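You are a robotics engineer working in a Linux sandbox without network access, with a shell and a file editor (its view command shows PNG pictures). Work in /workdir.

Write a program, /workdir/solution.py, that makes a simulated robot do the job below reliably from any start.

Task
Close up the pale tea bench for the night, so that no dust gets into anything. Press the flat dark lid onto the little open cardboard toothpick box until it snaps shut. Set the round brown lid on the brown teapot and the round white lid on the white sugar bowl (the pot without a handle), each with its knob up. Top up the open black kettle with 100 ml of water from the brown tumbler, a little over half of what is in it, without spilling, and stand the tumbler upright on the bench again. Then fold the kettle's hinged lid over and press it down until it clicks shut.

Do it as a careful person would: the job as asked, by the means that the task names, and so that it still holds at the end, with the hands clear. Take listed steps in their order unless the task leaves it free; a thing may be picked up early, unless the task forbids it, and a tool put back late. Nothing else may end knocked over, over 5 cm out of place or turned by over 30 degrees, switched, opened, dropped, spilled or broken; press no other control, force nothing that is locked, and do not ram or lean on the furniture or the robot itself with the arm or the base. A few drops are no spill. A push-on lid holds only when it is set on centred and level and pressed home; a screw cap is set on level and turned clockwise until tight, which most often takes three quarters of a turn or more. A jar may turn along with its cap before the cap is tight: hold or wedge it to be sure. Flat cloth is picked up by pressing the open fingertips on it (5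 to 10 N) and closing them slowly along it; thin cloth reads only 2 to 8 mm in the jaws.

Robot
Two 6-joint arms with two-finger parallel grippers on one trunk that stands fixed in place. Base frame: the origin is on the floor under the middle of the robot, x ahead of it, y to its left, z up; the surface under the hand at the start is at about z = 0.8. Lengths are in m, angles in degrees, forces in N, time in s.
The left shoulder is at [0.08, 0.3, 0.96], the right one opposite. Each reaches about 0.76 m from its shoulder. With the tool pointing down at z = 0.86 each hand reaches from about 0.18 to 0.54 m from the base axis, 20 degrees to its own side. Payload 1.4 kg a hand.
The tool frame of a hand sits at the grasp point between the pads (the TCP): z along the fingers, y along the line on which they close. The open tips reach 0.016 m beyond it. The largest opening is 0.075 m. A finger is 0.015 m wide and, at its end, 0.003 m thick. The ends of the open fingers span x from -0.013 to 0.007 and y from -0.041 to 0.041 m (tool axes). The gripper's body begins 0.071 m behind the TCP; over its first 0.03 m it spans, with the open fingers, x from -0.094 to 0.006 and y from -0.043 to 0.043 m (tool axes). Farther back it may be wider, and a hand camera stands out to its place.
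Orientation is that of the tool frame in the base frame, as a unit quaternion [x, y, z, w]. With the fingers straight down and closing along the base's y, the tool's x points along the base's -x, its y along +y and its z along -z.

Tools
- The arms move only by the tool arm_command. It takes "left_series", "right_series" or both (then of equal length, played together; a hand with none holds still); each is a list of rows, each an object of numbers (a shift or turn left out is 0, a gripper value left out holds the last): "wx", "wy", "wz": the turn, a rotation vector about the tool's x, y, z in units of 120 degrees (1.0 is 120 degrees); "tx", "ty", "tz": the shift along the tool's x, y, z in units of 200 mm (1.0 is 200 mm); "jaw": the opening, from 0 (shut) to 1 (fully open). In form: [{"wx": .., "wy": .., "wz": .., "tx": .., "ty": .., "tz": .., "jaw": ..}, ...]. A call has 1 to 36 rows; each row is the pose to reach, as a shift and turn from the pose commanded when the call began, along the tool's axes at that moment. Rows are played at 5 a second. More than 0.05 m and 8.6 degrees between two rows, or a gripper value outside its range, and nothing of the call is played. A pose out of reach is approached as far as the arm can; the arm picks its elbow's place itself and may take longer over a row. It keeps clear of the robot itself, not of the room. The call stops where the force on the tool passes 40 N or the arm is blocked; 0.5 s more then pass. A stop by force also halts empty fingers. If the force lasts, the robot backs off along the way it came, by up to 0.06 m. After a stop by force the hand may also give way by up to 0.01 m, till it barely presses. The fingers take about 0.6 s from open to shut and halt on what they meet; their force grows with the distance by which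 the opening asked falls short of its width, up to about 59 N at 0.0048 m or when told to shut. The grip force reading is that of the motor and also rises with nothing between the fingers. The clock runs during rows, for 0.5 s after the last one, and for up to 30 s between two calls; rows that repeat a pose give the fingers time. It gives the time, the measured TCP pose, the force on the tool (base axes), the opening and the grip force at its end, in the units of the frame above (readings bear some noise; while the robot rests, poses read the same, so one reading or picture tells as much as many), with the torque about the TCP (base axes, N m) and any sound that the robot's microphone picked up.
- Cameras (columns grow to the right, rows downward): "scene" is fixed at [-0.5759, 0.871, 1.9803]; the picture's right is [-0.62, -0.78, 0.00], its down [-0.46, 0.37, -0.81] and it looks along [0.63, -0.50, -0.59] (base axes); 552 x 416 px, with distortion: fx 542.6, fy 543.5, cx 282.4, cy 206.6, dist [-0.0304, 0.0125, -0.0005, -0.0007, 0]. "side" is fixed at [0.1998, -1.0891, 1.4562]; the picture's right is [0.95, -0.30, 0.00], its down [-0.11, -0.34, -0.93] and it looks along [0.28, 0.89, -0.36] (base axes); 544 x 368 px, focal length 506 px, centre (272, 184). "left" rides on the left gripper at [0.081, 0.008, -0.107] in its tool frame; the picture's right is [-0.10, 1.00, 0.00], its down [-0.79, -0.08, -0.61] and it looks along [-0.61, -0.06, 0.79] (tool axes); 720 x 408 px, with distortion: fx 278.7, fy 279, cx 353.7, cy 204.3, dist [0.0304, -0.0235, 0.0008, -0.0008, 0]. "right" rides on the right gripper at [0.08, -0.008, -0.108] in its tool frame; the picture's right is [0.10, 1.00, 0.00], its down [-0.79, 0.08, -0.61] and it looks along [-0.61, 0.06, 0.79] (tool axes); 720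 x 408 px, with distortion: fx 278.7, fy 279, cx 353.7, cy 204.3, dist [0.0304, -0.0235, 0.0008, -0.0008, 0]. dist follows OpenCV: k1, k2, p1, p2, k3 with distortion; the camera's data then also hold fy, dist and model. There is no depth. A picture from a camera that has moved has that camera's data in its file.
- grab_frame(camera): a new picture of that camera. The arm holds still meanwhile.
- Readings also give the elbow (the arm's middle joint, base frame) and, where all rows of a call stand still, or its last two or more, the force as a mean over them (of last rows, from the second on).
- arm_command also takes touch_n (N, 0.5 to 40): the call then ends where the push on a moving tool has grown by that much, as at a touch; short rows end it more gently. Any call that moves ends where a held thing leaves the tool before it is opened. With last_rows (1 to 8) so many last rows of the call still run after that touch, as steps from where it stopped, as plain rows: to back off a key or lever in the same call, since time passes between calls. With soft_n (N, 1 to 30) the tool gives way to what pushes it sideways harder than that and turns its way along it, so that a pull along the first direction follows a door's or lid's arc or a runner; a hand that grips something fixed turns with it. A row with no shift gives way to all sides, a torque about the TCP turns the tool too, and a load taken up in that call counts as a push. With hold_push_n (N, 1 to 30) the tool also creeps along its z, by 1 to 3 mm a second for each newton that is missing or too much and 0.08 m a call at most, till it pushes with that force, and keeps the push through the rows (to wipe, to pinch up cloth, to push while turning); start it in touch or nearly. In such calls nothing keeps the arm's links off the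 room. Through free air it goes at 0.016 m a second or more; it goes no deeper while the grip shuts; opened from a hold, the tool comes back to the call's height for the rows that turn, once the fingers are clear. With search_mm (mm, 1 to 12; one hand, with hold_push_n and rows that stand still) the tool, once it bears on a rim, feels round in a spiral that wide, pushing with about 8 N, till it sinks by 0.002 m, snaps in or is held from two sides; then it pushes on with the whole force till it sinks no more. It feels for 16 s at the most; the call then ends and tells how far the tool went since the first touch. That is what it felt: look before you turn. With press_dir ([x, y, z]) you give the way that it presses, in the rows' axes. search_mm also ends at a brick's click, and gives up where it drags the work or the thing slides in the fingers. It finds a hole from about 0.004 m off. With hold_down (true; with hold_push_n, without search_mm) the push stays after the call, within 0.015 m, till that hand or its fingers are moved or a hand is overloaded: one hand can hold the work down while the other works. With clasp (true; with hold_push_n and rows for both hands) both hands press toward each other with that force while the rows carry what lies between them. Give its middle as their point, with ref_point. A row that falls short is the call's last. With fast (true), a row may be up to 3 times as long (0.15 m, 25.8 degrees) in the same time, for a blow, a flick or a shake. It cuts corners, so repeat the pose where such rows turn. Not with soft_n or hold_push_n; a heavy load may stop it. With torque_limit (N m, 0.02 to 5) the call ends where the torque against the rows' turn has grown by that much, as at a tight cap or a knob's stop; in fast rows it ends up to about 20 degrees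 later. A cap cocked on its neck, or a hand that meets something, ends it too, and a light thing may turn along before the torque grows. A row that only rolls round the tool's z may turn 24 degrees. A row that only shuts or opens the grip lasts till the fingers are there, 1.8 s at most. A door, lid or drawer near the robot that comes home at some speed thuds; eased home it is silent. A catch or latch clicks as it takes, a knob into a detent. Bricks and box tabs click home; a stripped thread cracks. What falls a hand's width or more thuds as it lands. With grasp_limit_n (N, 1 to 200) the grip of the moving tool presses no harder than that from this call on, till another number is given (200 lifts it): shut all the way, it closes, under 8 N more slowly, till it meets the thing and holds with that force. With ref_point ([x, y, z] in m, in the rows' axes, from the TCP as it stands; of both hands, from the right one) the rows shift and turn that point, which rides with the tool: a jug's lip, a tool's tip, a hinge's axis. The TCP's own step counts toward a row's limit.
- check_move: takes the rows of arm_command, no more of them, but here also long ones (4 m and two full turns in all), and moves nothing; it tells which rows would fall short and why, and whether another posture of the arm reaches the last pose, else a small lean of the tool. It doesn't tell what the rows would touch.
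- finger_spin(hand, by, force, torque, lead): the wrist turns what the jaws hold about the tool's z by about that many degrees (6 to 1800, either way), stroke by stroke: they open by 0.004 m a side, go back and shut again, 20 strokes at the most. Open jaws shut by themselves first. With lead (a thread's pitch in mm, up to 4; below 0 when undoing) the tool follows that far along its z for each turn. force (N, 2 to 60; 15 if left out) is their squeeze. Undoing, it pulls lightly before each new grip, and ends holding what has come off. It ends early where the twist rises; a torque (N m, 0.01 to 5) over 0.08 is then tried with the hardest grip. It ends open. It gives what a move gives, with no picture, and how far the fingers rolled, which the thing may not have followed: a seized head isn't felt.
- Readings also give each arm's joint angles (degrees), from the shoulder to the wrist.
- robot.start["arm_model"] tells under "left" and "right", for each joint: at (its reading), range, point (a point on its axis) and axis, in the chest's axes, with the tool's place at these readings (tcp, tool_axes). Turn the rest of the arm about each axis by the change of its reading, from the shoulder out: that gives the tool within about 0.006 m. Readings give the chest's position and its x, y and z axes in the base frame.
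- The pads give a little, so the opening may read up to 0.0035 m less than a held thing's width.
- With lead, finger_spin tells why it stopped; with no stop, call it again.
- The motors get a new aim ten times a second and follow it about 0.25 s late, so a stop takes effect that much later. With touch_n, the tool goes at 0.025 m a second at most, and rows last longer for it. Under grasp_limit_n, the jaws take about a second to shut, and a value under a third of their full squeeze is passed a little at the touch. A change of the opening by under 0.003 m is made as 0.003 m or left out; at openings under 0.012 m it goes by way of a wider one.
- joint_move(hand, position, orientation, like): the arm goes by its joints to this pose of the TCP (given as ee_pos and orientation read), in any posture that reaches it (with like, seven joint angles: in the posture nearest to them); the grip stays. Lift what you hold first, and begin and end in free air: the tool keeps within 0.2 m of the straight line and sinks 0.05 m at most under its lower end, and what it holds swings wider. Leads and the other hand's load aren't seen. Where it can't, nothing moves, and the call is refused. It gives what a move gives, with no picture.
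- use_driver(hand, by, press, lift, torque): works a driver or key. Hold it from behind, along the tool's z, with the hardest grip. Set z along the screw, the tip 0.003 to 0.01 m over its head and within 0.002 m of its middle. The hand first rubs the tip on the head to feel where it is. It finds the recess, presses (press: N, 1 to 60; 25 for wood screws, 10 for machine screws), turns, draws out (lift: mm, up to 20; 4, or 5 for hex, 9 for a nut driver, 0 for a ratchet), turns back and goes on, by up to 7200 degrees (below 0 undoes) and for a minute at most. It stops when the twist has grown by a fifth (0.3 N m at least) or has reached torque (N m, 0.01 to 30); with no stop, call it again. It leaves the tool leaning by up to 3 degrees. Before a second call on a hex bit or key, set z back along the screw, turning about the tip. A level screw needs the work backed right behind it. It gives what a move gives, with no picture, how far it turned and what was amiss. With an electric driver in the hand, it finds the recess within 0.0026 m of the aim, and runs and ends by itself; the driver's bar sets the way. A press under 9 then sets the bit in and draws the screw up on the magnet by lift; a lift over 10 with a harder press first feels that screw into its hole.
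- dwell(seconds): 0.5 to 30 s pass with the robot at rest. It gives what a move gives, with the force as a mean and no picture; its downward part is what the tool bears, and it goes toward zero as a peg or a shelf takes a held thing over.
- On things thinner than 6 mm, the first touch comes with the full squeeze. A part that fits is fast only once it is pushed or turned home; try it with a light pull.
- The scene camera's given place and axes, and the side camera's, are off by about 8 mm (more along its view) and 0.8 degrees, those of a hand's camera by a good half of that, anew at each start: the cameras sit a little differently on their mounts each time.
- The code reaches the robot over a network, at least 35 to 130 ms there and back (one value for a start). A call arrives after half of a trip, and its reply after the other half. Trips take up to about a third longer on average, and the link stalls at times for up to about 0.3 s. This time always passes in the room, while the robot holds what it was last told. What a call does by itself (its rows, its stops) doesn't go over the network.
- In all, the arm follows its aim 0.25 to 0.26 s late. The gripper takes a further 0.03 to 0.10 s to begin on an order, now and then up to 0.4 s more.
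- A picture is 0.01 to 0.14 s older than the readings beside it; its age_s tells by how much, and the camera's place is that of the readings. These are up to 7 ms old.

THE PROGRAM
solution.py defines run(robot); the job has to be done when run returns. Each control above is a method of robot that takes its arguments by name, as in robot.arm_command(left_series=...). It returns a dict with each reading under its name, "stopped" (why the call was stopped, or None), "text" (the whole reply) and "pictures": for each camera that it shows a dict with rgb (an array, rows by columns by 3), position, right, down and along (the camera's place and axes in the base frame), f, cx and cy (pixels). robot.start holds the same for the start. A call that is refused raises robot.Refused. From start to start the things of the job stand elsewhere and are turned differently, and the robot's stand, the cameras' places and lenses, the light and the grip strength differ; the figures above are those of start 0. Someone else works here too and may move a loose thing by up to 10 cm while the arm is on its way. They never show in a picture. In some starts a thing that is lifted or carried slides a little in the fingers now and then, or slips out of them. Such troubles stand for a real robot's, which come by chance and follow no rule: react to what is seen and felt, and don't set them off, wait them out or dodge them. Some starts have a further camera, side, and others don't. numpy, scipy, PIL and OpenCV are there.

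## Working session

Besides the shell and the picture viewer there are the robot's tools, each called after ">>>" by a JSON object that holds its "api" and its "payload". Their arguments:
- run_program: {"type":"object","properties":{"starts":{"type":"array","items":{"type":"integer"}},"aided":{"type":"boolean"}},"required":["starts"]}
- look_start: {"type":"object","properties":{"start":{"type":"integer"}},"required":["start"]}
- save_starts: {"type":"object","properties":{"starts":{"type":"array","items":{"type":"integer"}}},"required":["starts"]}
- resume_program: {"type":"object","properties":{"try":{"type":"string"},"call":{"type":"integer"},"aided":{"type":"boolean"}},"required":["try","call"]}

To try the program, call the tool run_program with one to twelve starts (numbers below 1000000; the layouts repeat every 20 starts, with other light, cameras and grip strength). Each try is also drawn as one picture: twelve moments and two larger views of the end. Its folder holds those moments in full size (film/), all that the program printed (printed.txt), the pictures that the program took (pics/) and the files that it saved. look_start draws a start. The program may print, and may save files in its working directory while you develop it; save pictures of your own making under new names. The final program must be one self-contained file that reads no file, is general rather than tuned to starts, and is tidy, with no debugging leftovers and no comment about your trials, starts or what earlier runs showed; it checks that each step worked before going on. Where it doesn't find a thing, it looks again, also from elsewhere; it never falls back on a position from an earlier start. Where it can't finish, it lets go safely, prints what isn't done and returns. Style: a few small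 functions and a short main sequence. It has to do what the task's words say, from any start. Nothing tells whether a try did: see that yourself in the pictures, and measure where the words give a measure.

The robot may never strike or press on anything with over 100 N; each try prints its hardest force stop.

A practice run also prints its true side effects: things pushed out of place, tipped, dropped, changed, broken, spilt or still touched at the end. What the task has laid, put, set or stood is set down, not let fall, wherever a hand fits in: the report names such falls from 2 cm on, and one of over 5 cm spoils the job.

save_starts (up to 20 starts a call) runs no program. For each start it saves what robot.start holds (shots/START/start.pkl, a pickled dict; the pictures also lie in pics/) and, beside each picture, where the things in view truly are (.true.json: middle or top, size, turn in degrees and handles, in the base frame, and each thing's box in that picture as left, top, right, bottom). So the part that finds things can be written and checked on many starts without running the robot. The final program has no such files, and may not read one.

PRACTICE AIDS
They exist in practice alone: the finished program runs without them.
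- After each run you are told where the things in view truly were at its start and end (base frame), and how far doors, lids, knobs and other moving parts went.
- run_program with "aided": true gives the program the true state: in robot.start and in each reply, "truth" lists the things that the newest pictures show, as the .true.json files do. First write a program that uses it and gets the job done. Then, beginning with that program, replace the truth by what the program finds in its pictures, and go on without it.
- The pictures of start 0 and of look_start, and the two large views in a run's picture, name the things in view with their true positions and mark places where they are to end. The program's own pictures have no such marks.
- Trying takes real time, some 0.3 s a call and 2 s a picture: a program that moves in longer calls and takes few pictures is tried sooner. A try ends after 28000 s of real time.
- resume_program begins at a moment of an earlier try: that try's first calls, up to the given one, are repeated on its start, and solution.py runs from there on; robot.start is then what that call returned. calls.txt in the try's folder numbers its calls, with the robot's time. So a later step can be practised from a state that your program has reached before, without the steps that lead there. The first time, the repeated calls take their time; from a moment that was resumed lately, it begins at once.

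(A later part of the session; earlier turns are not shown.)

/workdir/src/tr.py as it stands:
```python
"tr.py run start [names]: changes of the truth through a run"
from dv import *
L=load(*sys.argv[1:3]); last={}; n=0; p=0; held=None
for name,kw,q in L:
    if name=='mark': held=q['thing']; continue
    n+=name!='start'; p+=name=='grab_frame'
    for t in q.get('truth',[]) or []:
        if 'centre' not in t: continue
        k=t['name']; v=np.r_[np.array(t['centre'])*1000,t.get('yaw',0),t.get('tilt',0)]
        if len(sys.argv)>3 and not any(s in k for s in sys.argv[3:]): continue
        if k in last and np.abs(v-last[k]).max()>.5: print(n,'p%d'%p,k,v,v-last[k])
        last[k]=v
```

>>> {"api": "run_program", "payload": {"starts": [23,24,25,26,27,28,29,30], "aided": true}}

```text
start 23: the program ran to its end; ended at 471 s after 262 calls; force stops 0; side effects: none; picture: runs/037_start23/film.png
truly, at the start (base frame, m): empty toothpick box middle [0.47, -0.017, 0.81], turned -122.0 degrees; teapot lid middle [0.482, -0.357, 0.816], turned -21.0 degrees; brown teapot middle [0.671, -0.33, 0.847], turned 21.0 degrees; sugar bowl lid middle [0.475, -0.146, 0.818], turned -66.0 degrees; sugar bowl middle [0.676, -0.146, 0.832], turned -154.0 degrees; smoked tumbler middle [0.63, 0.23, 0.865], turned 90.0 degrees; kettle middle [0.69, 0.037, 0.914], turned -90.0 degrees; tea bench top [0.63, -0.2, 0.8], turned 90.0 degrees; kettle lid middle [0.691, 0.015, 1.072], turned to 82.0 degrees (shut 0.0, open 82.0); white guest towel middle [0.524, 0.29, 0.812], its own corners [[0.578, 0.228, 0.803], [0.581, 0.233, 0.809], [0.603, 0.247, 0.807], [0.579, 0.226, 0.819]], 29% lying open; toothpick box lid middle [0.48, 0.13, 0.804], turned 90.0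 degrees; blue teacup middle [0.55, -0.6, 0.836], turned -140.0 degrees; kettle switch middle [0.593, 0.013, 0.838], turned to 0.0 degrees (shut 0.0, open 14.0); kettle base middle [0.69, 0.068, 0.811], turned -90.0 degrees; towel chest top drawer middle [0.615, 0.56, 0.646], slid to 0.0 (shut 0.0, open 0.37); towel warmer door middle [0.637, 0.639, 0.999], turned to 0.0 degrees (shut 0.0, open 110.0)
truly, at the end (base frame, m): empty toothpick box middle [0.473, -0.025, 0.81], turned -123.0 degrees; teapot lid middle [0.676, -0.331, 0.903], turned -50.0 degrees; brown teapot middle [0.671, -0.33, 0.847], turned 21.0 degrees; sugar bowl lid middle [0.677, -0.146, 0.876], turned -28.0 degrees; sugar bowl middle [0.676, -0.146, 0.832], turned -154.0 degrees; smoked tumbler middle [0.633, 0.231, 0.865], turned 93.0 degrees; kettle middle [0.69, 0.036, 0.914], turned -90.0 degrees; tea bench top [0.63, -0.2, 0.8], turned 90.0 degrees; kettle lid middle [0.69, 0.064, 1.015], turned to -0.0 degrees (shut 0.0, open 82.0); white guest towel middle [0.524, 0.29, 0.812], its own corners [[0.578, 0.228, 0.803], [0.581, 0.233, 0.809], [0.603, 0.247, 0.807], [0.579, 0.226, 0.819]], 29% lying open; toothpick box lid middle [0.473, -0.025, 0.817], turned 58.0 degrees
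truly, parts that move: kettle lid turns from 0 (shut) to 82 (open) degrees: 82 at the start, -0 to 82 on the way, -0 at the end; kettle switch turns from 0 (shut) to 14 (open) degrees: 0 at the start, 0 to 0 on the way, 0 at the end; towel chest top drawer slides from 0 (shut) to 370 (open) mm: 0 at the start, 0 to 0 on the way, 0 at the end; towel warmer door turns from 0 (shut) to 110 (open) degrees: 0 at the start, 0 to 0 on the way, 0 at the end; towel warmer switch turns from -7 (shut) to 7 (open) degrees: -7 at the start, -7 to -7 on the way, -7 at the end; teapot cupboard left door turns from 0 (shut) to 95 (open) degrees: 0 at the start, 0 to 0 on the way, 0 at the end; dial turns from 0 (shut) to 355 (open) degrees: 0 at the start, 0 to 0 on the way, 0 at the end
Trouble: the right arm was stopped: stopped in row 3 (right hand): the held thing left the tool; the commanded pose is now the measured one
Poured 100 ml into the kettle.
The tea bench is closed up.

start 24: the program ran to its end; ended at 668 s after 414 calls; force stops 0; side effects: smoked tumbler tipped; spilled 131 ml or g; spilled 48 ml, which were soaked up; something was spilt; picture: runs/037_start24/film.png
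truly, at the start (base frame, m): empty toothpick box middle [0.449, 0.226, 0.81], turned -134.0 degrees; teapot lid middle [0.353, -0.185, 0.816], turned 88.0 degrees; brown teapot middle [0.526, -0.181, 0.847], turned 11.0 degrees; sugar bowl lid middle [0.39, -0.014, 0.818], turned -153.0 degrees; sugar bowl middle [0.53, 0.03, 0.832], turned 90.0 degrees; smoked tumbler middle [0.53, 0.38, 0.865], turned 90.0 degrees; kettle middle [0.59, 0.187, 0.914], turned -90.0 degrees; tea bench top [0.53, -0.05, 0.8], turned 90.0 degrees; kettle lid middle [0.591, 0.165, 1.072], turned to 82.0 degrees (shut 0.0, open 82.0); toothpick box lid middle [0.38, 0.28, 0.804], turned 90.0 degrees; blue teacup middle [0.45, -0.45, 0.836], turned -140.0 degrees; white guest towel middle [0.424, 0.44, 0.812], its own corners [[0.478, 0.378, 0.803], [0.481, 0.383, 0.809], [0.503, 0.397, 0.807], [0.479, 0.376, 0.819]], 29% lying open; kettle switch middle [0.493, 0.163, 0.838], turned to 0.0 degrees (shut 0.0, open 14.0); kettle base middle [0.59, 0.218, 0.811], turned -90.0 degrees; tea tray middle [0.49, -0.54, 0.825], turned 90.0 degrees; teaspoon middle [0.56, -0.55, 0.816], turned 95.0 degrees
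truly, at the end (base frame, m): empty toothpick box middle [0.444, 0.204, 0.81], turned -135.0 degrees; teapot lid middle [0.529, -0.18, 0.903], turned 147.0 degrees; brown teapot middle [0.526, -0.181, 0.847], turned 11.0 degrees; sugar bowl lid middle [0.53, 0.029, 0.876], turned -138.0 degrees; sugar bowl middle [0.53, 0.03, 0.832], turned 90.0 degrees; smoked tumbler middle [0.556, 0.535, 0.831], turned 51.0 degrees; kettle middle [0.589, 0.188, 0.914], turned -89.0 degrees; tea bench top [0.53, -0.05, 0.8], turned 90.0 degrees; kettle lid middle [0.589, 0.216, 1.015], turned to -0.0 degrees (shut 0.0, open 82.0); toothpick box lid middle [0.444, 0.204, 0.817], turned 45.0 degrees; white guest towel middle [0.425, 0.441, 0.811], its own corners [[0.477, 0.378, 0.803], [0.48, 0.383, 0.809], [0.501, 0.399, 0.803], [0.481, 0.379, 0.818]], 29% lying open; blue teacup middle [0.45, -0.45, 0.836], turned -140.0 degrees; kettle switch middle [0.493, 0.162, 0.838], turned to 0.0 degrees (shut 0.0, open 14.0); tea tray middle [0.49, -0.54, 0.825], turned 90.0 degrees; kettle base middle [0.59, 0.218, 0.811], turned -90.0 degrees; white teacup middle [0.44, -0.64, 0.836], turned -120.0 degrees
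truly, parts that move: kettle lid turns from 0 (shut) to 82 (open) degrees: 82 at the start, -0 to 82 on the way, -0 at the end; kettle switch turns from 0 (shut) to 14 (open) degrees: 0 at the start, 0 to 0 on the way, 0 at the end; towel warmer switch turns from -7 (shut) to 7 (open) degrees: -7 at the start, -7 to -7 on the way, -7 at the end; dial turns from 0 (shut) to 355 (open) degrees: 0 at the start, 0 to 0 on the way, 0 at the end
Trouble: the left arm was stopped: stopped in row 7 (left hand): the held thing left the tool; the commanded pose is now the measured one
Trouble: can't find the tumbler
Trouble: can't find the tumbler
Trouble: can't find the tumbler
Not done: top up the kettle

start 25: the program ran to its end; ended at 427 s after 255 calls; force stops 0; side effects: none; picture: runs/037_start25/film.png
truly, at the start (base frame, m): empty toothpick box middle [0.421, 0.052, 0.81], turned 134.0 degrees; teapot lid middle [0.4, -0.205, 0.816], turned -101.0 degrees; brown teapot middle [0.587, -0.277, 0.847], turned -155.0 degrees; sugar bowl lid middle [0.416, -0.056, 0.818], turned -46.0 degrees; sugar bowl middle [0.58, -0.07, 0.832], turned 90.0 degrees; smoked tumbler middle [0.58, 0.28, 0.865], turned 90.0 degrees; kettle middle [0.64, 0.087, 0.914], turned -90.0 degrees; kettle lid middle [0.641, 0.065, 1.072], turned to 82.0 degrees (shut 0.0, open 82.0); white guest towel middle [0.474, 0.34, 0.812], its own corners [[0.528, 0.278, 0.803], [0.531, 0.283, 0.809], [0.553, 0.297, 0.807], [0.529, 0.276, 0.819]], 29% lying open; toothpick box lid middle [0.43, 0.18, 0.804], turned 90.0 degrees; blue teacup middle [0.5, -0.55, 0.836], turned -140.0 degrees; kettle switch middle [0.543, 0.063, 0.838], turned to 0.0 degrees (shut 0.0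, open 14.0); towel warmer switch middle [0.588, 0.54, 0.834], turned to -7.0 degrees (shut -7.0, open 7.0); kettle base middle [0.64, 0.118, 0.811], turned -90.0 degrees; tea tray middle [0.54, -0.64, 0.825], turned 90.0 degrees; teaspoon middle [0.61, -0.65, 0.816], turned 95.0 degrees
truly, at the end (base frame, m): empty toothpick box middle [0.431, 0.052, 0.81], turned 134.0 degrees; teapot lid middle [0.586, -0.278, 0.903], turned -71.0 degrees; brown teapot middle [0.587, -0.277, 0.847], turned -155.0 degrees; sugar bowl lid middle [0.58, -0.07, 0.876], turned -14.0 degrees; sugar bowl middle [0.58, -0.07, 0.832], turned 90.0 degrees; smoked tumbler middle [0.586, 0.279, 0.865], turned 84.0 degrees; kettle middle [0.638, 0.087, 0.914], turned -90.0 degrees; tea bench top [0.58, -0.15, 0.8], turned 90.0 degrees; kettle lid middle [0.639, 0.115, 1.015], turned to -0.0 degrees (shut 0.0, open 82.0); white guest towel middle [0.474, 0.34, 0.812], its own corners [[0.528, 0.278, 0.803], [0.531, 0.283, 0.809], [0.553, 0.297, 0.807], [0.529, 0.276, 0.819]], 29% lying open; toothpick box lid middle [0.431, 0.052, 0.817], turned 133.0 degrees; blue teacup middle [0.5, -0.55, 0.836], turned -140.0 degrees; kettle switch middle [0.541, 0.063, 0.838], turned to 0.0 degrees (shut 0.0, open 14.0)
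truly, parts that move: kettle lid turns from 0 (shut) to 82 (open) degrees: 82 at the start, -0 to 82 on the way, -0 at the end; kettle switch turns from 0 (shut) to 14 (open) degrees: 0 at the start, 0 to 0 on the way, 0 at the end; towel warmer switch turns from -7 (shut) to 7 (open) degrees: -7 at the start, -7 to -7 on the way, -7 at the end; teapot cupboard left door turns from 0 (shut) to 95 (open) degrees: 0 at the start, 0 to 0 on the way, 0 at the end; dial turns from 0 (shut) to 355 (open) degrees: 0 at the start, 0 to 0 on the way, 0 at the end
Trouble: the sugar lid isn't where it was
Poured 95 ml into the kettle.
The tea bench is closed up.

start 26: the program ran to its end; ended at 451 s after 251 calls; force stops 0; side effects: none; picture: runs/037_start26/film.png
truly, at the start (base frame, m): empty toothpick box middle [0.464, 0.141, 0.81], turned 110.0 degrees; teapot lid middle [0.504, -0.13, 0.816], turned 112.0 degrees; brown teapot middle [0.653, -0.272, 0.847], turned -13.0 degrees; sugar bowl lid middle [0.46, 0.015, 0.818], turned 53.0 degrees; sugar bowl middle [0.7, -0.071, 0.832], turned -81.0 degrees; smoked tumbler middle [0.63, 0.33, 0.865], turned 90.0 degrees; kettle middle [0.69, 0.137, 0.914], turned -90.0 degrees; tea bench top [0.63, -0.1, 0.8], turned 90.0 degrees; kettle lid middle [0.691, 0.115, 1.072], turned to 82.0 degrees (shut 0.0, open 82.0); toothpick box lid middle [0.48, 0.23, 0.804], turned 90.0 degrees; white guest towel middle [0.524, 0.39, 0.812], its own corners [[0.578, 0.328, 0.803], [0.581, 0.333, 0.809], [0.603, 0.347, 0.807], [0.579, 0.326, 0.819]], 29% lying open; blue teacup middle [0.55, -0.5, 0.836], turned -140.0 degrees; kettle switch middle [0.593, 0.113, 0.838], turned to 0.0 degrees (shut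 0.0, open 14.0); kettle base middle [0.69, 0.168, 0.811], turned -90.0 degrees; tea tray middle [0.59, -0.59, 0.825], turned 90.0 degrees; towel warmer switch middle [0.638, 0.59, 0.834], turned to -7.0 degrees (shut -7.0, open 7.0)
truly, at the end (base frame, m): empty toothpick box middle [0.466, 0.16, 0.81], turned 110.0 degrees; teapot lid middle [0.659, -0.274, 0.903], turned 81.0 degrees; brown teapot middle [0.654, -0.273, 0.847], turned -12.0 degrees; sugar bowl lid middle [0.701, -0.071, 0.876], turned 26.0 degrees; sugar bowl middle [0.7, -0.071, 0.832], turned -81.0 degrees; smoked tumbler middle [0.631, 0.329, 0.865], turned 84.0 degrees; kettle middle [0.69, 0.137, 0.914], turned -90.0 degrees; tea bench top [0.63, -0.1, 0.8], turned 90.0 degrees; kettle lid middle [0.69, 0.165, 1.015], turned to -0.0 degrees (shut 0.0, open 82.0); toothpick box lid middle [0.466, 0.16, 0.817], turned 109.0 degrees; white guest towel middle [0.524, 0.39, 0.812], its own corners [[0.578, 0.328, 0.803], [0.581, 0.333, 0.809], [0.603, 0.347, 0.807], [0.579, 0.326, 0.819]], 29% lying open; blue teacup middle [0.55, -0.5, 0.836], turned -140.0 degrees; kettle switch middle [0.593, 0.113, 0.838], turned to 0.0 degrees (shut 0.0, open 14.0)
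truly, parts that move: kettle lid turns from 0 (shut) to 82 (open) degrees: 82 at the start, -0 to 82 on the way, -0 at the end; kettle switch turns from 0 (shut) to 14 (open) degrees: 0 at the start, 0 to 0 on the way, 0 at the end; towel warmer switch turns from -7 (shut) to 7 (open) degrees: -7 at the start, -7 to -7 on the way, -7 at the end; teapot cupboard left door turns from 0 (shut) to 95 (open) degrees: 0 at the start, 0 to 0 on the way, 0 at the end; dial turns from 0 (shut) to 355 (open) degrees: 0 at the start, 0 to 0 on the way, 0 at the end
Poured 94 ml into the kettle.
The tea bench is closed up.

start 27: the program ran to its end; ended at 515 s after 286 calls; force stops 0; side effects: smoked tumbler was let fall 3 cm into its place; picture: runs/037_start27/film.png
truly, at the start (base frame, m): empty toothpick box middle [0.355, 0.043, 0.81], turned -153.0 degrees; teapot lid middle [0.35, -0.208, 0.816], turned 177.0 degrees; brown teapot middle [0.536, -0.255, 0.847], turned -38.0 degrees; sugar bowl lid middle [0.341, -0.078, 0.818], turned 84.0 degrees; sugar bowl middle [0.53, -0.07, 0.832], turned 90.0 degrees; smoked tumbler middle [0.53, 0.28, 0.865], turned 90.0 degrees; kettle middle [0.59, 0.087, 0.914], turned -90.0 degrees; kettle lid middle [0.591, 0.065, 1.072], turned to 82.0 degrees (shut 0.0, open 82.0); white guest towel middle [0.424, 0.34, 0.812], its own corners [[0.478, 0.278, 0.803], [0.481, 0.283, 0.809], [0.503, 0.297, 0.807], [0.479, 0.276, 0.819]], 29% lying open; toothpick box lid middle [0.38, 0.18, 0.804], turned 90.0 degrees; blue teacup middle [0.45, -0.55, 0.836], turned -140.0 degrees; kettle switch middle [0.493, 0.063, 0.838], turned to 0.0 degrees (shut 0.0, open 14.0); kettle base middle [0.59, 0.118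, 0.811], turned -90.0 degrees; towel warmer switch middle [0.538, 0.54, 0.834], turned to -7.0 degrees (shut -7.0, open 7.0); tea tray middle [0.49, -0.64, 0.825], turned 90.0 degrees; tea strainer middle [0.76, -0.4, 0.824], turned 98.0 degrees
truly, at the end (base frame, m): empty toothpick box middle [0.361, 0.053, 0.81], turned -153.0 degrees; teapot lid middle [0.54, -0.258, 0.903], turned 87.0 degrees; brown teapot middle [0.536, -0.255, 0.847], turned -38.0 degrees; sugar bowl lid middle [0.531, -0.07, 0.876], turned 38.0 degrees; sugar bowl middle [0.53, -0.07, 0.832], turned 90.0 degrees; smoked tumbler middle [0.534, 0.279, 0.865], turned 79.0 degrees; kettle middle [0.59, 0.087, 0.914], turned -90.0 degrees; tea bench top [0.53, -0.15, 0.8], turned 90.0 degrees; kettle lid middle [0.591, 0.115, 1.015], turned to -0.0 degrees (shut 0.0, open 82.0); white guest towel middle [0.424, 0.34, 0.812], its own corners [[0.478, 0.278, 0.803], [0.481, 0.283, 0.809], [0.503, 0.297, 0.807], [0.479, 0.276, 0.819]], 29% lying open; toothpick box lid middle [0.361, 0.053, 0.817], turned 27.0 degrees; blue teacup middle [0.45, -0.55, 0.836], turned -140.0 degrees; kettle switch middle [0.494, 0.062, 0.838], turned to 0.0 degrees (shut 0.0, open 14.0); towel warmer switch middle [0.538, 0.54, 0.834], turned to -7.0 degrees (shut -7.0, open 7.0); kettle base middle [0.59, 0.118, 0.811], turned -90.0 degrees
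truly, parts that move: kettle lid turns from 0 (shut) to 82 (open) degrees: 82 at the start, -0 to 82 on the way, -0 at the end; kettle switch turns from 0 (shut) to 14 (open) degrees: 0 at the start, 0 to 0 on the way, 0 at the end; towel warmer switch turns from -7 (shut) to 7 (open) degrees: -7 at the start, -7 to -7 on the way, -7 at the end; dial turns from 0 (shut) to 355 (open) degrees: 0 at the start, 0 to 0 on the way, 0 at the end; teapot cupboard left door turns from 0 (shut) to 95 (open) degrees: 0 at the start, 0 to 0 on the way, 0 at the end
Trouble: the left arm was stopped: stopped in row 7 (left hand): the held thing left the tool; the commanded pose is now the measured one
Poured 94 ml into the kettle.
The tea bench is closed up.

start 28: the program ran to its end; ended at 466 s after 255 calls; force stops 0; side effects: none; picture: runs/037_start28/film.png
truly, at the start (base frame, m): empty toothpick box middle [0.366, 0.134, 0.81], turned 55.0 degrees; teapot lid middle [0.439, -0.142, 0.816], turned 4.0 degrees; brown teapot middle [0.417, -0.281, 0.847], turned 163.0 degrees; sugar bowl lid middle [0.376, 0.024, 0.818], turned 70.0 degrees; sugar bowl middle [0.617, -0.053, 0.832], turned 69.0 degrees; smoked tumbler middle [0.48, 0.33, 0.865], turned 90.0 degrees; kettle middle [0.54, 0.137, 0.914], turned -90.0 degrees; tea bench top [0.48, -0.1, 0.8], turned 90.0 degrees; kettle lid middle [0.541, 0.115, 1.072], turned to 82.0 degrees (shut 0.0, open 82.0); toothpick box lid middle [0.33, 0.23, 0.804], turned 90.0 degrees; white guest towel middle [0.374, 0.39, 0.812], its own corners [[0.428, 0.328, 0.803], [0.431, 0.333, 0.809], [0.453, 0.347, 0.807], [0.429, 0.326, 0.819]], 29% lying open; blue teacup middle [0.4, -0.5, 0.836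], turned -140.0 degrees; kettle switch middle [0.443, 0.113, 0.838], turned to 0.0 degrees (shut 0.0, open 14.0); kettle base middle [0.54, 0.168, 0.811], turned -90.0 degrees; tea tray middle [0.44, -0.59, 0.825], turned 90.0 degrees; towel warmer switch middle [0.488, 0.59, 0.834], turned to -7.0 degrees (shut -7.0, open 7.0)
truly, at the end (base frame, m): empty toothpick box middle [0.365, 0.125, 0.81], turned 55.0 degrees; teapot lid middle [0.413, -0.28, 0.903], turned -146.0 degrees; brown teapot middle [0.417, -0.281, 0.847], turned 163.0 degrees; sugar bowl lid middle [0.618, -0.053, 0.876], turned 12.0 degrees; sugar bowl middle [0.617, -0.053, 0.832], turned 69.0 degrees; smoked tumbler middle [0.484, 0.33, 0.865], turned 90.0 degrees; kettle middle [0.54, 0.137, 0.914], turned -90.0 degrees; tea bench top [0.48, -0.1, 0.8], turned 90.0 degrees; kettle lid middle [0.541, 0.165, 1.015], turned to -0.0 degrees (shut 0.0, open 82.0); white guest towel middle [0.374, 0.39, 0.812], its own corners [[0.428, 0.328, 0.803], [0.431, 0.333, 0.809], [0.453, 0.347, 0.807], [0.429, 0.326, 0.819]], 29% lying open; toothpick box lid middle [0.365, 0.125, 0.817], turned 55.0 degrees; blue teacup middle [0.4, -0.5, 0.836], turned -140.0 degrees; kettle switch middle [0.444, 0.112, 0.838], turned to 0.0 degrees (shut 0.0, open 14.0); kettle base middle [0.54, 0.168, 0.811], turned -90.0 degrees; tea tray middle [0.44, -0.59, 0.825], turned 90.0 degrees; teaspoon middle [0.51, -0.6, 0.816], turned 95.0 degrees
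truly, parts that move: kettle lid turns from 0 (shut) to 82 (open) degrees: 82 at the start, -0 to 82 on the way, -0 at the end; kettle switch turns from 0 (shut) to 14 (open) degrees: 0 at the start, 0 to 0 on the way, 0 at the end; towel warmer switch turns from -7 (shut) to 7 (open) degrees: -7 at the start, -7 to -7 on the way, -7 at the end; dial turns from 0 (shut) to 355 (open) degrees: 0 at the start, 0 to 0 on the way, 0 at the end; teapot cupboard left door turns from 0 (shut) to 95 (open) degrees: 0 at the start, 0 to 0 on the way, 0 at the end
Trouble: the sugar lid isn't where it was
Poured 99 ml into the kettle.
The tea bench is closed up.

start 29: the program ran to its end; ended at 466 s after 259 calls; force stops 0; side effects: none; picture: runs/037_start29/film.png
truly, at the start (base frame, m): empty toothpick box middle [0.384, 0.052, 0.81], turned -66.0 degrees; teapot lid middle [0.418, -0.354, 0.816], turned 138.0 degrees; brown teapot middle [0.61, -0.285, 0.847], turned -14.0 degrees; sugar bowl lid middle [0.431, -0.068, 0.818], turned 84.0 degrees; sugar bowl middle [0.579, -0.141, 0.832], turned 6.0 degrees; smoked tumbler middle [0.58, 0.23, 0.865], turned 90.0 degrees; kettle middle [0.64, 0.037, 0.914], turned -90.0 degrees; tea bench top [0.58, -0.2, 0.8], turned 90.0 degrees; kettle lid middle [0.641, 0.015, 1.072], turned to 82.0 degrees (shut 0.0, open 82.0); white guest towel middle [0.474, 0.29, 0.812], its own corners [[0.528, 0.228, 0.803], [0.531, 0.233, 0.809], [0.553, 0.247, 0.807], [0.529, 0.226, 0.819]], 29% lying open; toothpick box lid middle [0.43, 0.13, 0.804], turned 90.0 degrees; towel warmer switch middle [0.588, 0.49, 0.834], turned to -7.0 degrees (shut -7.0, open 7.0); blue teacup middle [0.5, -0.6, 0.836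], turned -140.0 degrees; kettle switch middle [0.543, 0.013, 0.838], turned to 0.0 degrees (shut 0.0, open 14.0); kettle base middle [0.64, 0.068, 0.811], turned -90.0 degrees; towel chest top drawer middle [0.565, 0.56, 0.646], slid to 0.0 (shut 0.0, open 0.37)
truly, at the end (base frame, m): empty toothpick box middle [0.383, 0.046, 0.81], turned -66.0 degrees; teapot lid middle [0.615, -0.286, 0.903], turned 93.0 degrees; brown teapot middle [0.61, -0.285, 0.847], turned -14.0 degrees; sugar bowl lid middle [0.58, -0.141, 0.876], turned 83.0 degrees; sugar bowl middle [0.579, -0.141, 0.832], turned 6.0 degrees; smoked tumbler middle [0.583, 0.23, 0.865], turned 91.0 degrees; kettle middle [0.64, 0.036, 0.914], turned -90.0 degrees; tea bench top [0.58, -0.2, 0.8], turned 90.0 degrees; kettle lid middle [0.641, 0.064, 1.015], turned to -0.0 degrees (shut 0.0, open 82.0); white guest towel middle [0.474, 0.29, 0.812], its own corners [[0.528, 0.228, 0.803], [0.531, 0.233, 0.809], [0.553, 0.247, 0.807], [0.529, 0.226, 0.819]], 29% lying open; toothpick box lid middle [0.383, 0.046, 0.817], turned 114.0 degrees; towel warmer switch middle [0.588, 0.49, 0.834], turned to -7.0 degrees (shut -7.0, open 7.0); blue teacup middle [0.5, -0.6, 0.836], turned -140.0 degrees; kettle switch middle [0.543, 0.013, 0.838], turned to 0.0 degrees (shut 0.0, open 14.0)
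truly, parts that move: kettle lid turns from 0 (shut) to 82 (open) degrees: 82 at the start, -0 to 82 on the way, -0 at the end; towel warmer switch turns from -7 (shut) to 7 (open) degrees: -7 at the start, -7 to -7 on the way, -7 at the end; kettle switch turns from 0 (shut) to 14 (open) degrees: 0 at the start, 0 to 0 on the way, 0 at the end; towel chest top drawer slides from 0 (shut) to 370 (open) mm: 0 at the start, 0 to 0 on the way, 0 at the end; towel warmer door turns from 0 (shut) to 110 (open) degrees: 0 at the start, 0 to 0 on the way, 0 at the end; dial turns from 0 (shut) to 355 (open) degrees: 0 at the start, 0 to 0 on the way, 0 at the end; teapot cupboard left door turns from 0 (shut) to 95 (open) degrees: 0 at the start, 0 to 0 on the way, 0 at the end
Trouble: the sugar lid isn't where it was
Poured 100 ml into the kettle.
The tea bench is closed up.

start 30: the program ran to its end; ended at 465 s after 248 calls; force stops 0; side effects: none; picture: runs/037_start30/film.png
truly, at the start (base frame, m): empty toothpick box middle [0.519, 0.035, 0.81], turned 163.0 degrees; teapot lid middle [0.462, -0.27, 0.816], turned -160.0 degrees; brown teapot middle [0.65, -0.346, 0.847], turned -168.0 degrees; sugar bowl lid middle [0.471, -0.097, 0.818], turned -84.0 degrees; sugar bowl middle [0.63, -0.12, 0.832], turned 90.0 degrees; smoked tumbler middle [0.63, 0.23, 0.865], turned 90.0 degrees; kettle middle [0.69, 0.037, 0.914], turned -90.0 degrees; tea bench top [0.63, -0.2, 0.8], turned 90.0 degrees; kettle lid middle [0.691, 0.015, 1.072], turned to 82.0 degrees (shut 0.0, open 82.0); white guest towel middle [0.524, 0.29, 0.812], its own corners [[0.578, 0.228, 0.803], [0.581, 0.233, 0.809], [0.603, 0.247, 0.807], [0.579, 0.226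, 0.819]], 29% lying open; toothpick box lid middle [0.48, 0.13, 0.804], turned 90.0 degrees; towel warmer switch middle [0.638, 0.49, 0.834], turned to -7.0 degrees (shut -7.0, open 7.0); blue teacup middle [0.55, -0.6, 0.836], turned -140.0 degrees; kettle switch middle [0.593, 0.013, 0.838], turned to 0.0 degrees (shut 0.0, open 14.0); kettle base middle [0.69, 0.068, 0.811], turned -90.0 degrees; towel chest top drawer middle [0.615, 0.56, 0.646], slid to 0.0 (shut 0.0, open 0.37)
truly, at the end (base frame, m): empty toothpick box middle [0.526, 0.028, 0.81], turned 162.0 degrees; teapot lid middle [0.65, -0.347, 0.903], turned 170.0 degrees; brown teapot middle [0.65, -0.346, 0.847], turned -168.0 degrees; sugar bowl lid middle [0.631, -0.12, 0.876], turned -79.0 degrees; sugar bowl middle [0.63, -0.12, 0.832], turned 90.0 degrees; smoked tumbler middle [0.632, 0.23, 0.865], turned 95.0 degrees; kettle middle [0.69, 0.036, 0.914], turned -90.0 degrees; kettle lid middle [0.69, 0.064, 1.015], turned to -0.0 degrees (shut 0.0, open 82.0); white guest towel middle [0.524, 0.29, 0.812], its own corners [[0.578, 0.228, 0.803], [0.581, 0.233, 0.809], [0.603, 0.247, 0.807], [0.579, 0.226, 0.819]], 29% lying open; toothpick box lid middle [0.526, 0.028, 0.817], turned 163.0 degrees
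truly, parts that move: kettle lid turns from 0 (shut) to 82 (open) degrees: 82 at the start, -0 to 82 on the way, -0 at the end; towel warmer switch turns from -7 (shut) to 7 (open) degrees: -7 at the start, -7 to -7 on the way, -7 at the end; kettle switch turns from 0 (shut) to 14 (open) degrees: 0 at the start, 0 to 0 on the way, 0 at the end; towel chest top drawer slides from 0 (shut) to 370 (open) mm: 0 at the start, 0 to 0 on the way, 0 at the end; towel warmer door turns from 0 (shut) to 110 (open) degrees: 0 at the start, 0 to 0 on the way, 0 at the end; teapot cupboard left door turns from 0 (shut) to 95 (open) degrees: 0 at the start, 0 to 0 on the way, 0 at the end; dial turns from 0 (shut) to 355 (open) degrees: 0 at the start, 0 to 0 on the way, 0 at the end
Trouble: the sugar lid isn't where it was
Poured 98 ml into the kettle.
The tea bench is closed up.
```

```bash
cd /workdir/src; export OMP_NUM_THREADS=1; for s in 24 27; do echo == $s; grep -v "survey$\|let_go\|check_rim \[0. 0. 0.\]" ../runs/037_start$s/notes.txt | tail -14 | cut -c1-190; python3 tr.py 037 $s tumbler | head -30; done; cat dv.py
```

```text
== 24
144 t223 p28 close_on left sugar lid w18.6 lean30 [ 0.8 -1.8  0.8 -0.2  0.   0.1]
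151 t230 p30 confirm sugar bowl True [529.1  30.6]
153 t232 p31 check_hold True [-0.1 -0.9  0.2  0.6  0.3 -0.4]
163 t242 p31 lower -1.4 [ 0.9 -2.  -1.4 -0.4 -0.4 -0.3] [ 1.  -0.8  3.8]
179 t270 p35 measure_water 180.1
183 t280 p36 confirm tumbler True [527.8 381.3]
186 t282 p37 confirm tumbler True [528.6 380.1]
188 t286 p37 close_on left tumbler w64.4 lean70 [ 1.  -0.4  0.6  0.3  0.1 -0.3]
193 t292 p38 pour TROUBLE the left arm was stopped: stopped in row 7 (left hand): the held thing left the tool; the commanded pose is now the measured one
262 t404 p58 survey TROUBLE can't find the tumbler
324 t505 p76 survey TROUBLE can't find the tumbler
388 t608 p95 survey TROUBLE can't find the tumbler
406 t643 p99 close_on left kettle w23.1 lean89 [-0.   1.2 -0.7 -0.9 -0.6  0.2]
410 t658 p99 press True heard: snapheard: click
188 p37 smoked tumbler [531. 380. 865.  90.   1.] [1. 0. 0. 0. 1.]
189 p37 smoked tumbler [532. 381. 872.  90.   1.] [1. 1. 7. 0. 0.]
190 p37 smoked tumbler [528. 380. 893.  90.   1.] [-4. -1. 21.  0.  0.]
193 p38 smoked tumbler [ 504.  476.  841. -141.   78.] [ -24.   96.  -52. -231.   77.]
194 p38 smoked tumbler [556. 535. 831.  51.  88.] [ 52.  59. -10. 192.  10.]
== 27
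161 t274 p30 confirm tumbler True [529.5 282.1]
165 t278 p31 confirm tumbler True [529.8 281.2]
168 t283 p31 close_on left tumbler w65.5 lean70 [ 0.1  0.1 -0.5 -0.1 -0.3  0.2]
191 t324 p36 pour 50 74.0
194 t329 p37 check_hold True [-0.1 -0.4 -1.3  0.1  0.  -0.2]
206 t340 p37 lower 0.3 [ 3.5  0.1  0.4 -0.1 -1.   0.3] [1.6 0.3 1.9]
222 t374 p41 measure_water 88.2
226 t385 p42 confirm tumbler True [533.6 281. ]
230 t388 p43 confirm tumbler True [533.8 281.2]
233 t393 p43 close_on left tumbler w65.0 lean70 [ 0.6  0.6  0.9 -0.4  0.2  0.1]
238 t400 p44 pour TROUBLE the left arm was stopped: stopped in row 7 (left hand): the held thing left the tool; the commanded pose is now the measured one
270 t466 p52 measure_water 86.8
279 t490 p53 close_on right kettle w23.0 lean103 [ 1.  -0.6  0.3  0.3 -0.2 -0.4]
282 t504 p53 press True heard: snapheard: click
169 p31 smoked tumbler [533. 284. 872.  91.   0.] [3. 4. 7. 1. 0.]
170 p31 smoked tumbler [526. 283. 892.  91.   0.] [-7. -1. 20.  0.  0.]
173 p32 smoked tumbler [ 515.  282. 1077.   90.    0.] [-11.  -1. 185.  -1.   0.]
175 p33 smoked tumbler [ 619.  205. 1063.    9.   37.] [104. -77. -14. -81.  37.]
176 p33 smoked tumbler [ 632.  194. 1058.   -2.   41.] [ 13. -11.  -5. -11.   4.]
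177 p33 smoked tumbler [ 613.  181. 1058.   -4.   47.] [-19. -13.   0.  -2.   6.]
179 p34 smoked tumbler [ 611.  170. 1061.  -19.   67.] [ -2. -11.   3. -15.  20.]
181 p35 smoked tumbler [ 608.  166. 1067.  -21.   70.] [-3. -4.  6. -2.  3.]
183 p36 smoked tumbler [ 606.  165. 1066.  -21.   71.] [-2. -1. -1.  0.  1.]
184 p36 smoked tumbler [ 604.  162. 1065.  -23.   73.] [-2. -3. -1. -2.  2.]
185 p36 smoked tumbler [ 604.  162. 1066.  -23.   73.] [0. 0. 1. 0. 0.]
186 p36 smoked tumbler [ 602.  159. 1063.  -23.   73.] [-2. -3. -3.  0.  0.]
188 p36 smoked tumbler [ 602.  159. 1063.  -24.   73.] [ 0.  0.  0. -1.  0.]
189 p36 smoked tumbler [ 630.  193. 1066.   -3.   40.] [ 28.  34.   3.  21. -33.]
190 p36 smoked tumbler [ 535.  280. 1076.   81.    5.] [-95.  87.  10.  84. -35.]
191 p36 smoked tumbler [ 528.  283. 1083.   89.    2.] [-7.  3.  7.  8. -3.]
192 p36 smoked tumbler [536. 280. 917.  89.   2.] [   8.   -3. -166.    0.    0.]
194 p37 smoked tumbler [536. 280. 916.  89.   2.] [ 0.  0. -1.  0.  0.]
195 p37 smoked tumbler [531. 281. 902.  84.   1.] [ -5.   1. -14.  -5.  -1.]
196 p37 smoked tumbler [531. 281. 892.  84.   1.] [  0.   0. -10.   0.   0.]
197 p37 smoked tumbler [532. 281. 885.  84.   2.] [ 1.  0. -7.  0.  1.]
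198 p37 smoked tumbler [533. 281. 880.  84.   1.] [ 1.  0. -5.  0. -1.]
199 p37 smoked tumbler [533. 283. 880.  84.   1.] [0. 2. 0. 0. 0.]
200 p37 smoked tumbler [531. 282. 874.  84.   1.] [-2. -1. -6.  0.  0.]
201 p37 smoked tumbler [530. 284. 867.  84.   1.] [-1.  2. -7.  0.  0.]
202 p37 smoked tumbler [534. 282. 866.  84.   2.] [ 4. -2. -1.  0.  1.]
205 p37 smoked tumbler [534. 282. 866.  85.   2.] [0. 0. 0. 1. 0.]
207 p37 smoked tumbler [534. 282. 866.  84.   2.] [ 0.  0.  0. -1.  0.]
208 p37 smoked tumbler [537. 282. 865.  84.   0.] [ 3.  0. -1.  0. -2.]
233 p43 smoked tumbler [537. 283. 865.  85.   0.] [0. 1. 0. 1. 0.]
import sys,glob,pickle,time; sys.path.insert(0,'/workdir/dev')
from lib import *
from vw import sheet,plot
np.set_printoptions(precision=1,suppress=True,linewidth=200)
NAMES={'kettle':'kettle base','teapot':'brown teapot','tumbler':'smoked tumbler','teapot lid':'teapot lid','sugar lid':'sugar bowl lid','sugar bowl':'sugar bowl','box lid':'toothpick box lid','box':'empty toothpick box'}
MD=np.r_[[1000]*3,[57.3]*3]
def folder(run,s=None): return sorted(glob.glob(f'/workdir/runs/{int(run):03d}_start{"*" if s is None else s}'))
def load(run,s=None): return pickle.load(open(folder(run,s)[0]+'/log.pkl','rb'))
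def runstarts(run): return sorted(int(d.split('start')[1]) for d in folder(run))
def decode(r): return {**r,'pictures':{c:{**p,'rgb':cv2.imdecode(p['rgb'],1)} for c,p in r['pictures'].items()}}
class Fake:
    def __init__(s,st): s.start=st
    def dwell(s,seconds): return None
    def grab_frame(s,camera): return decode(s.frame)
_read=Arm.read
Arm.read=lambda a,r: r and _read(a,r)
def replay(L):
    "yields (scene, arm, truth) at each picture; arm.picture() gives it"
    r=Fake(L[0][2]); sc=Scene(); arms={s:Arm(r,sc,s) for s in('left','right')}; T={t['name']:t for t in r.start.get('truth',[])}
    for name,kw,q in L[1:]:
        if name=='mark': continue
        for t in q.get('truth',[]) or []: T[t['name']]=t
        if name=='grab_frame':
            if kw['camera'] in arms: r.frame=q; yield sc,arms[kw['camera']],T
        elif 'left_ee_pos' in q:
            for a in arms.values(): a.read(q)
def dots(im,uv,col):
    for u,v in uv:
        if abs(u)<900 and abs(v)<900: cv2.circle(im,(int(u*16),int(v*16)),12,col,-1,cv2.LINE_AA,4)
def show(v,sc=None,parts=(),gamma=.7):
    im=(255*(np.clip(v.rgb,0,255)/255.)**gamma).astype(np.uint8)
    for P in ([t.solids() for t in sc.standing()] if sc else [])+list(parts): dots(im,v.project(v.outline(P,70)[0]),(0,255,0))
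    return im
def terr(t,T):
    u=T.get(NAMES[t.name])
    if not u: return np.full(3,np.nan)
    c=np.array(u['centre'][:2]); 
    if t.name=='teapot': c=c+.003*np.array([np.cos(np.radians(u['yaw'])),np.sin(np.radians(u['yaw']))])
    dy=(np.degrees(t.scene.state[t.slot][2])-u['yaw']+t.period/2)%t.period-t.period/2 if t.period else 0
    return np.r_[(t.pose[:2,3]-c)*1000,dy]
def pics(run,s=None): return [decode(q)['pictures'][kw['camera']]['rgb'] for n,kw,q in load(run,s) if n=='grab_frame']
def gam(i,g=.6): return (255*(i/255.)**g).astype(np.uint8)
def moves(L):
    "yields (index, arm, kw, reply) after each arm_command, with arm.command tracked"
    r=Fake(L[0][2]); sc=Scene(); arms={s:Arm(r,sc,s) for s in('left','right')}; n=0
    for name,kw,q in L[1:]:
        if name=='mark': continue
        n+=1
        if 'left_ee_pos' in q:
            for a in arms.values(): a.read(q)
        for s,a in arms.items():
            if name=='arm_command' and s+'_series' in kw:
                w=kw[s+'_series'][-1]; a.command=a.reading if q['stopped'] else a.command@nudge(np.eye(4),np.array([w[k] for k in('tx','ty','tz','wx','wy','wz')])*np.repeat([.2,np.radians(120)],3)); yield n,a,kw,q
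```

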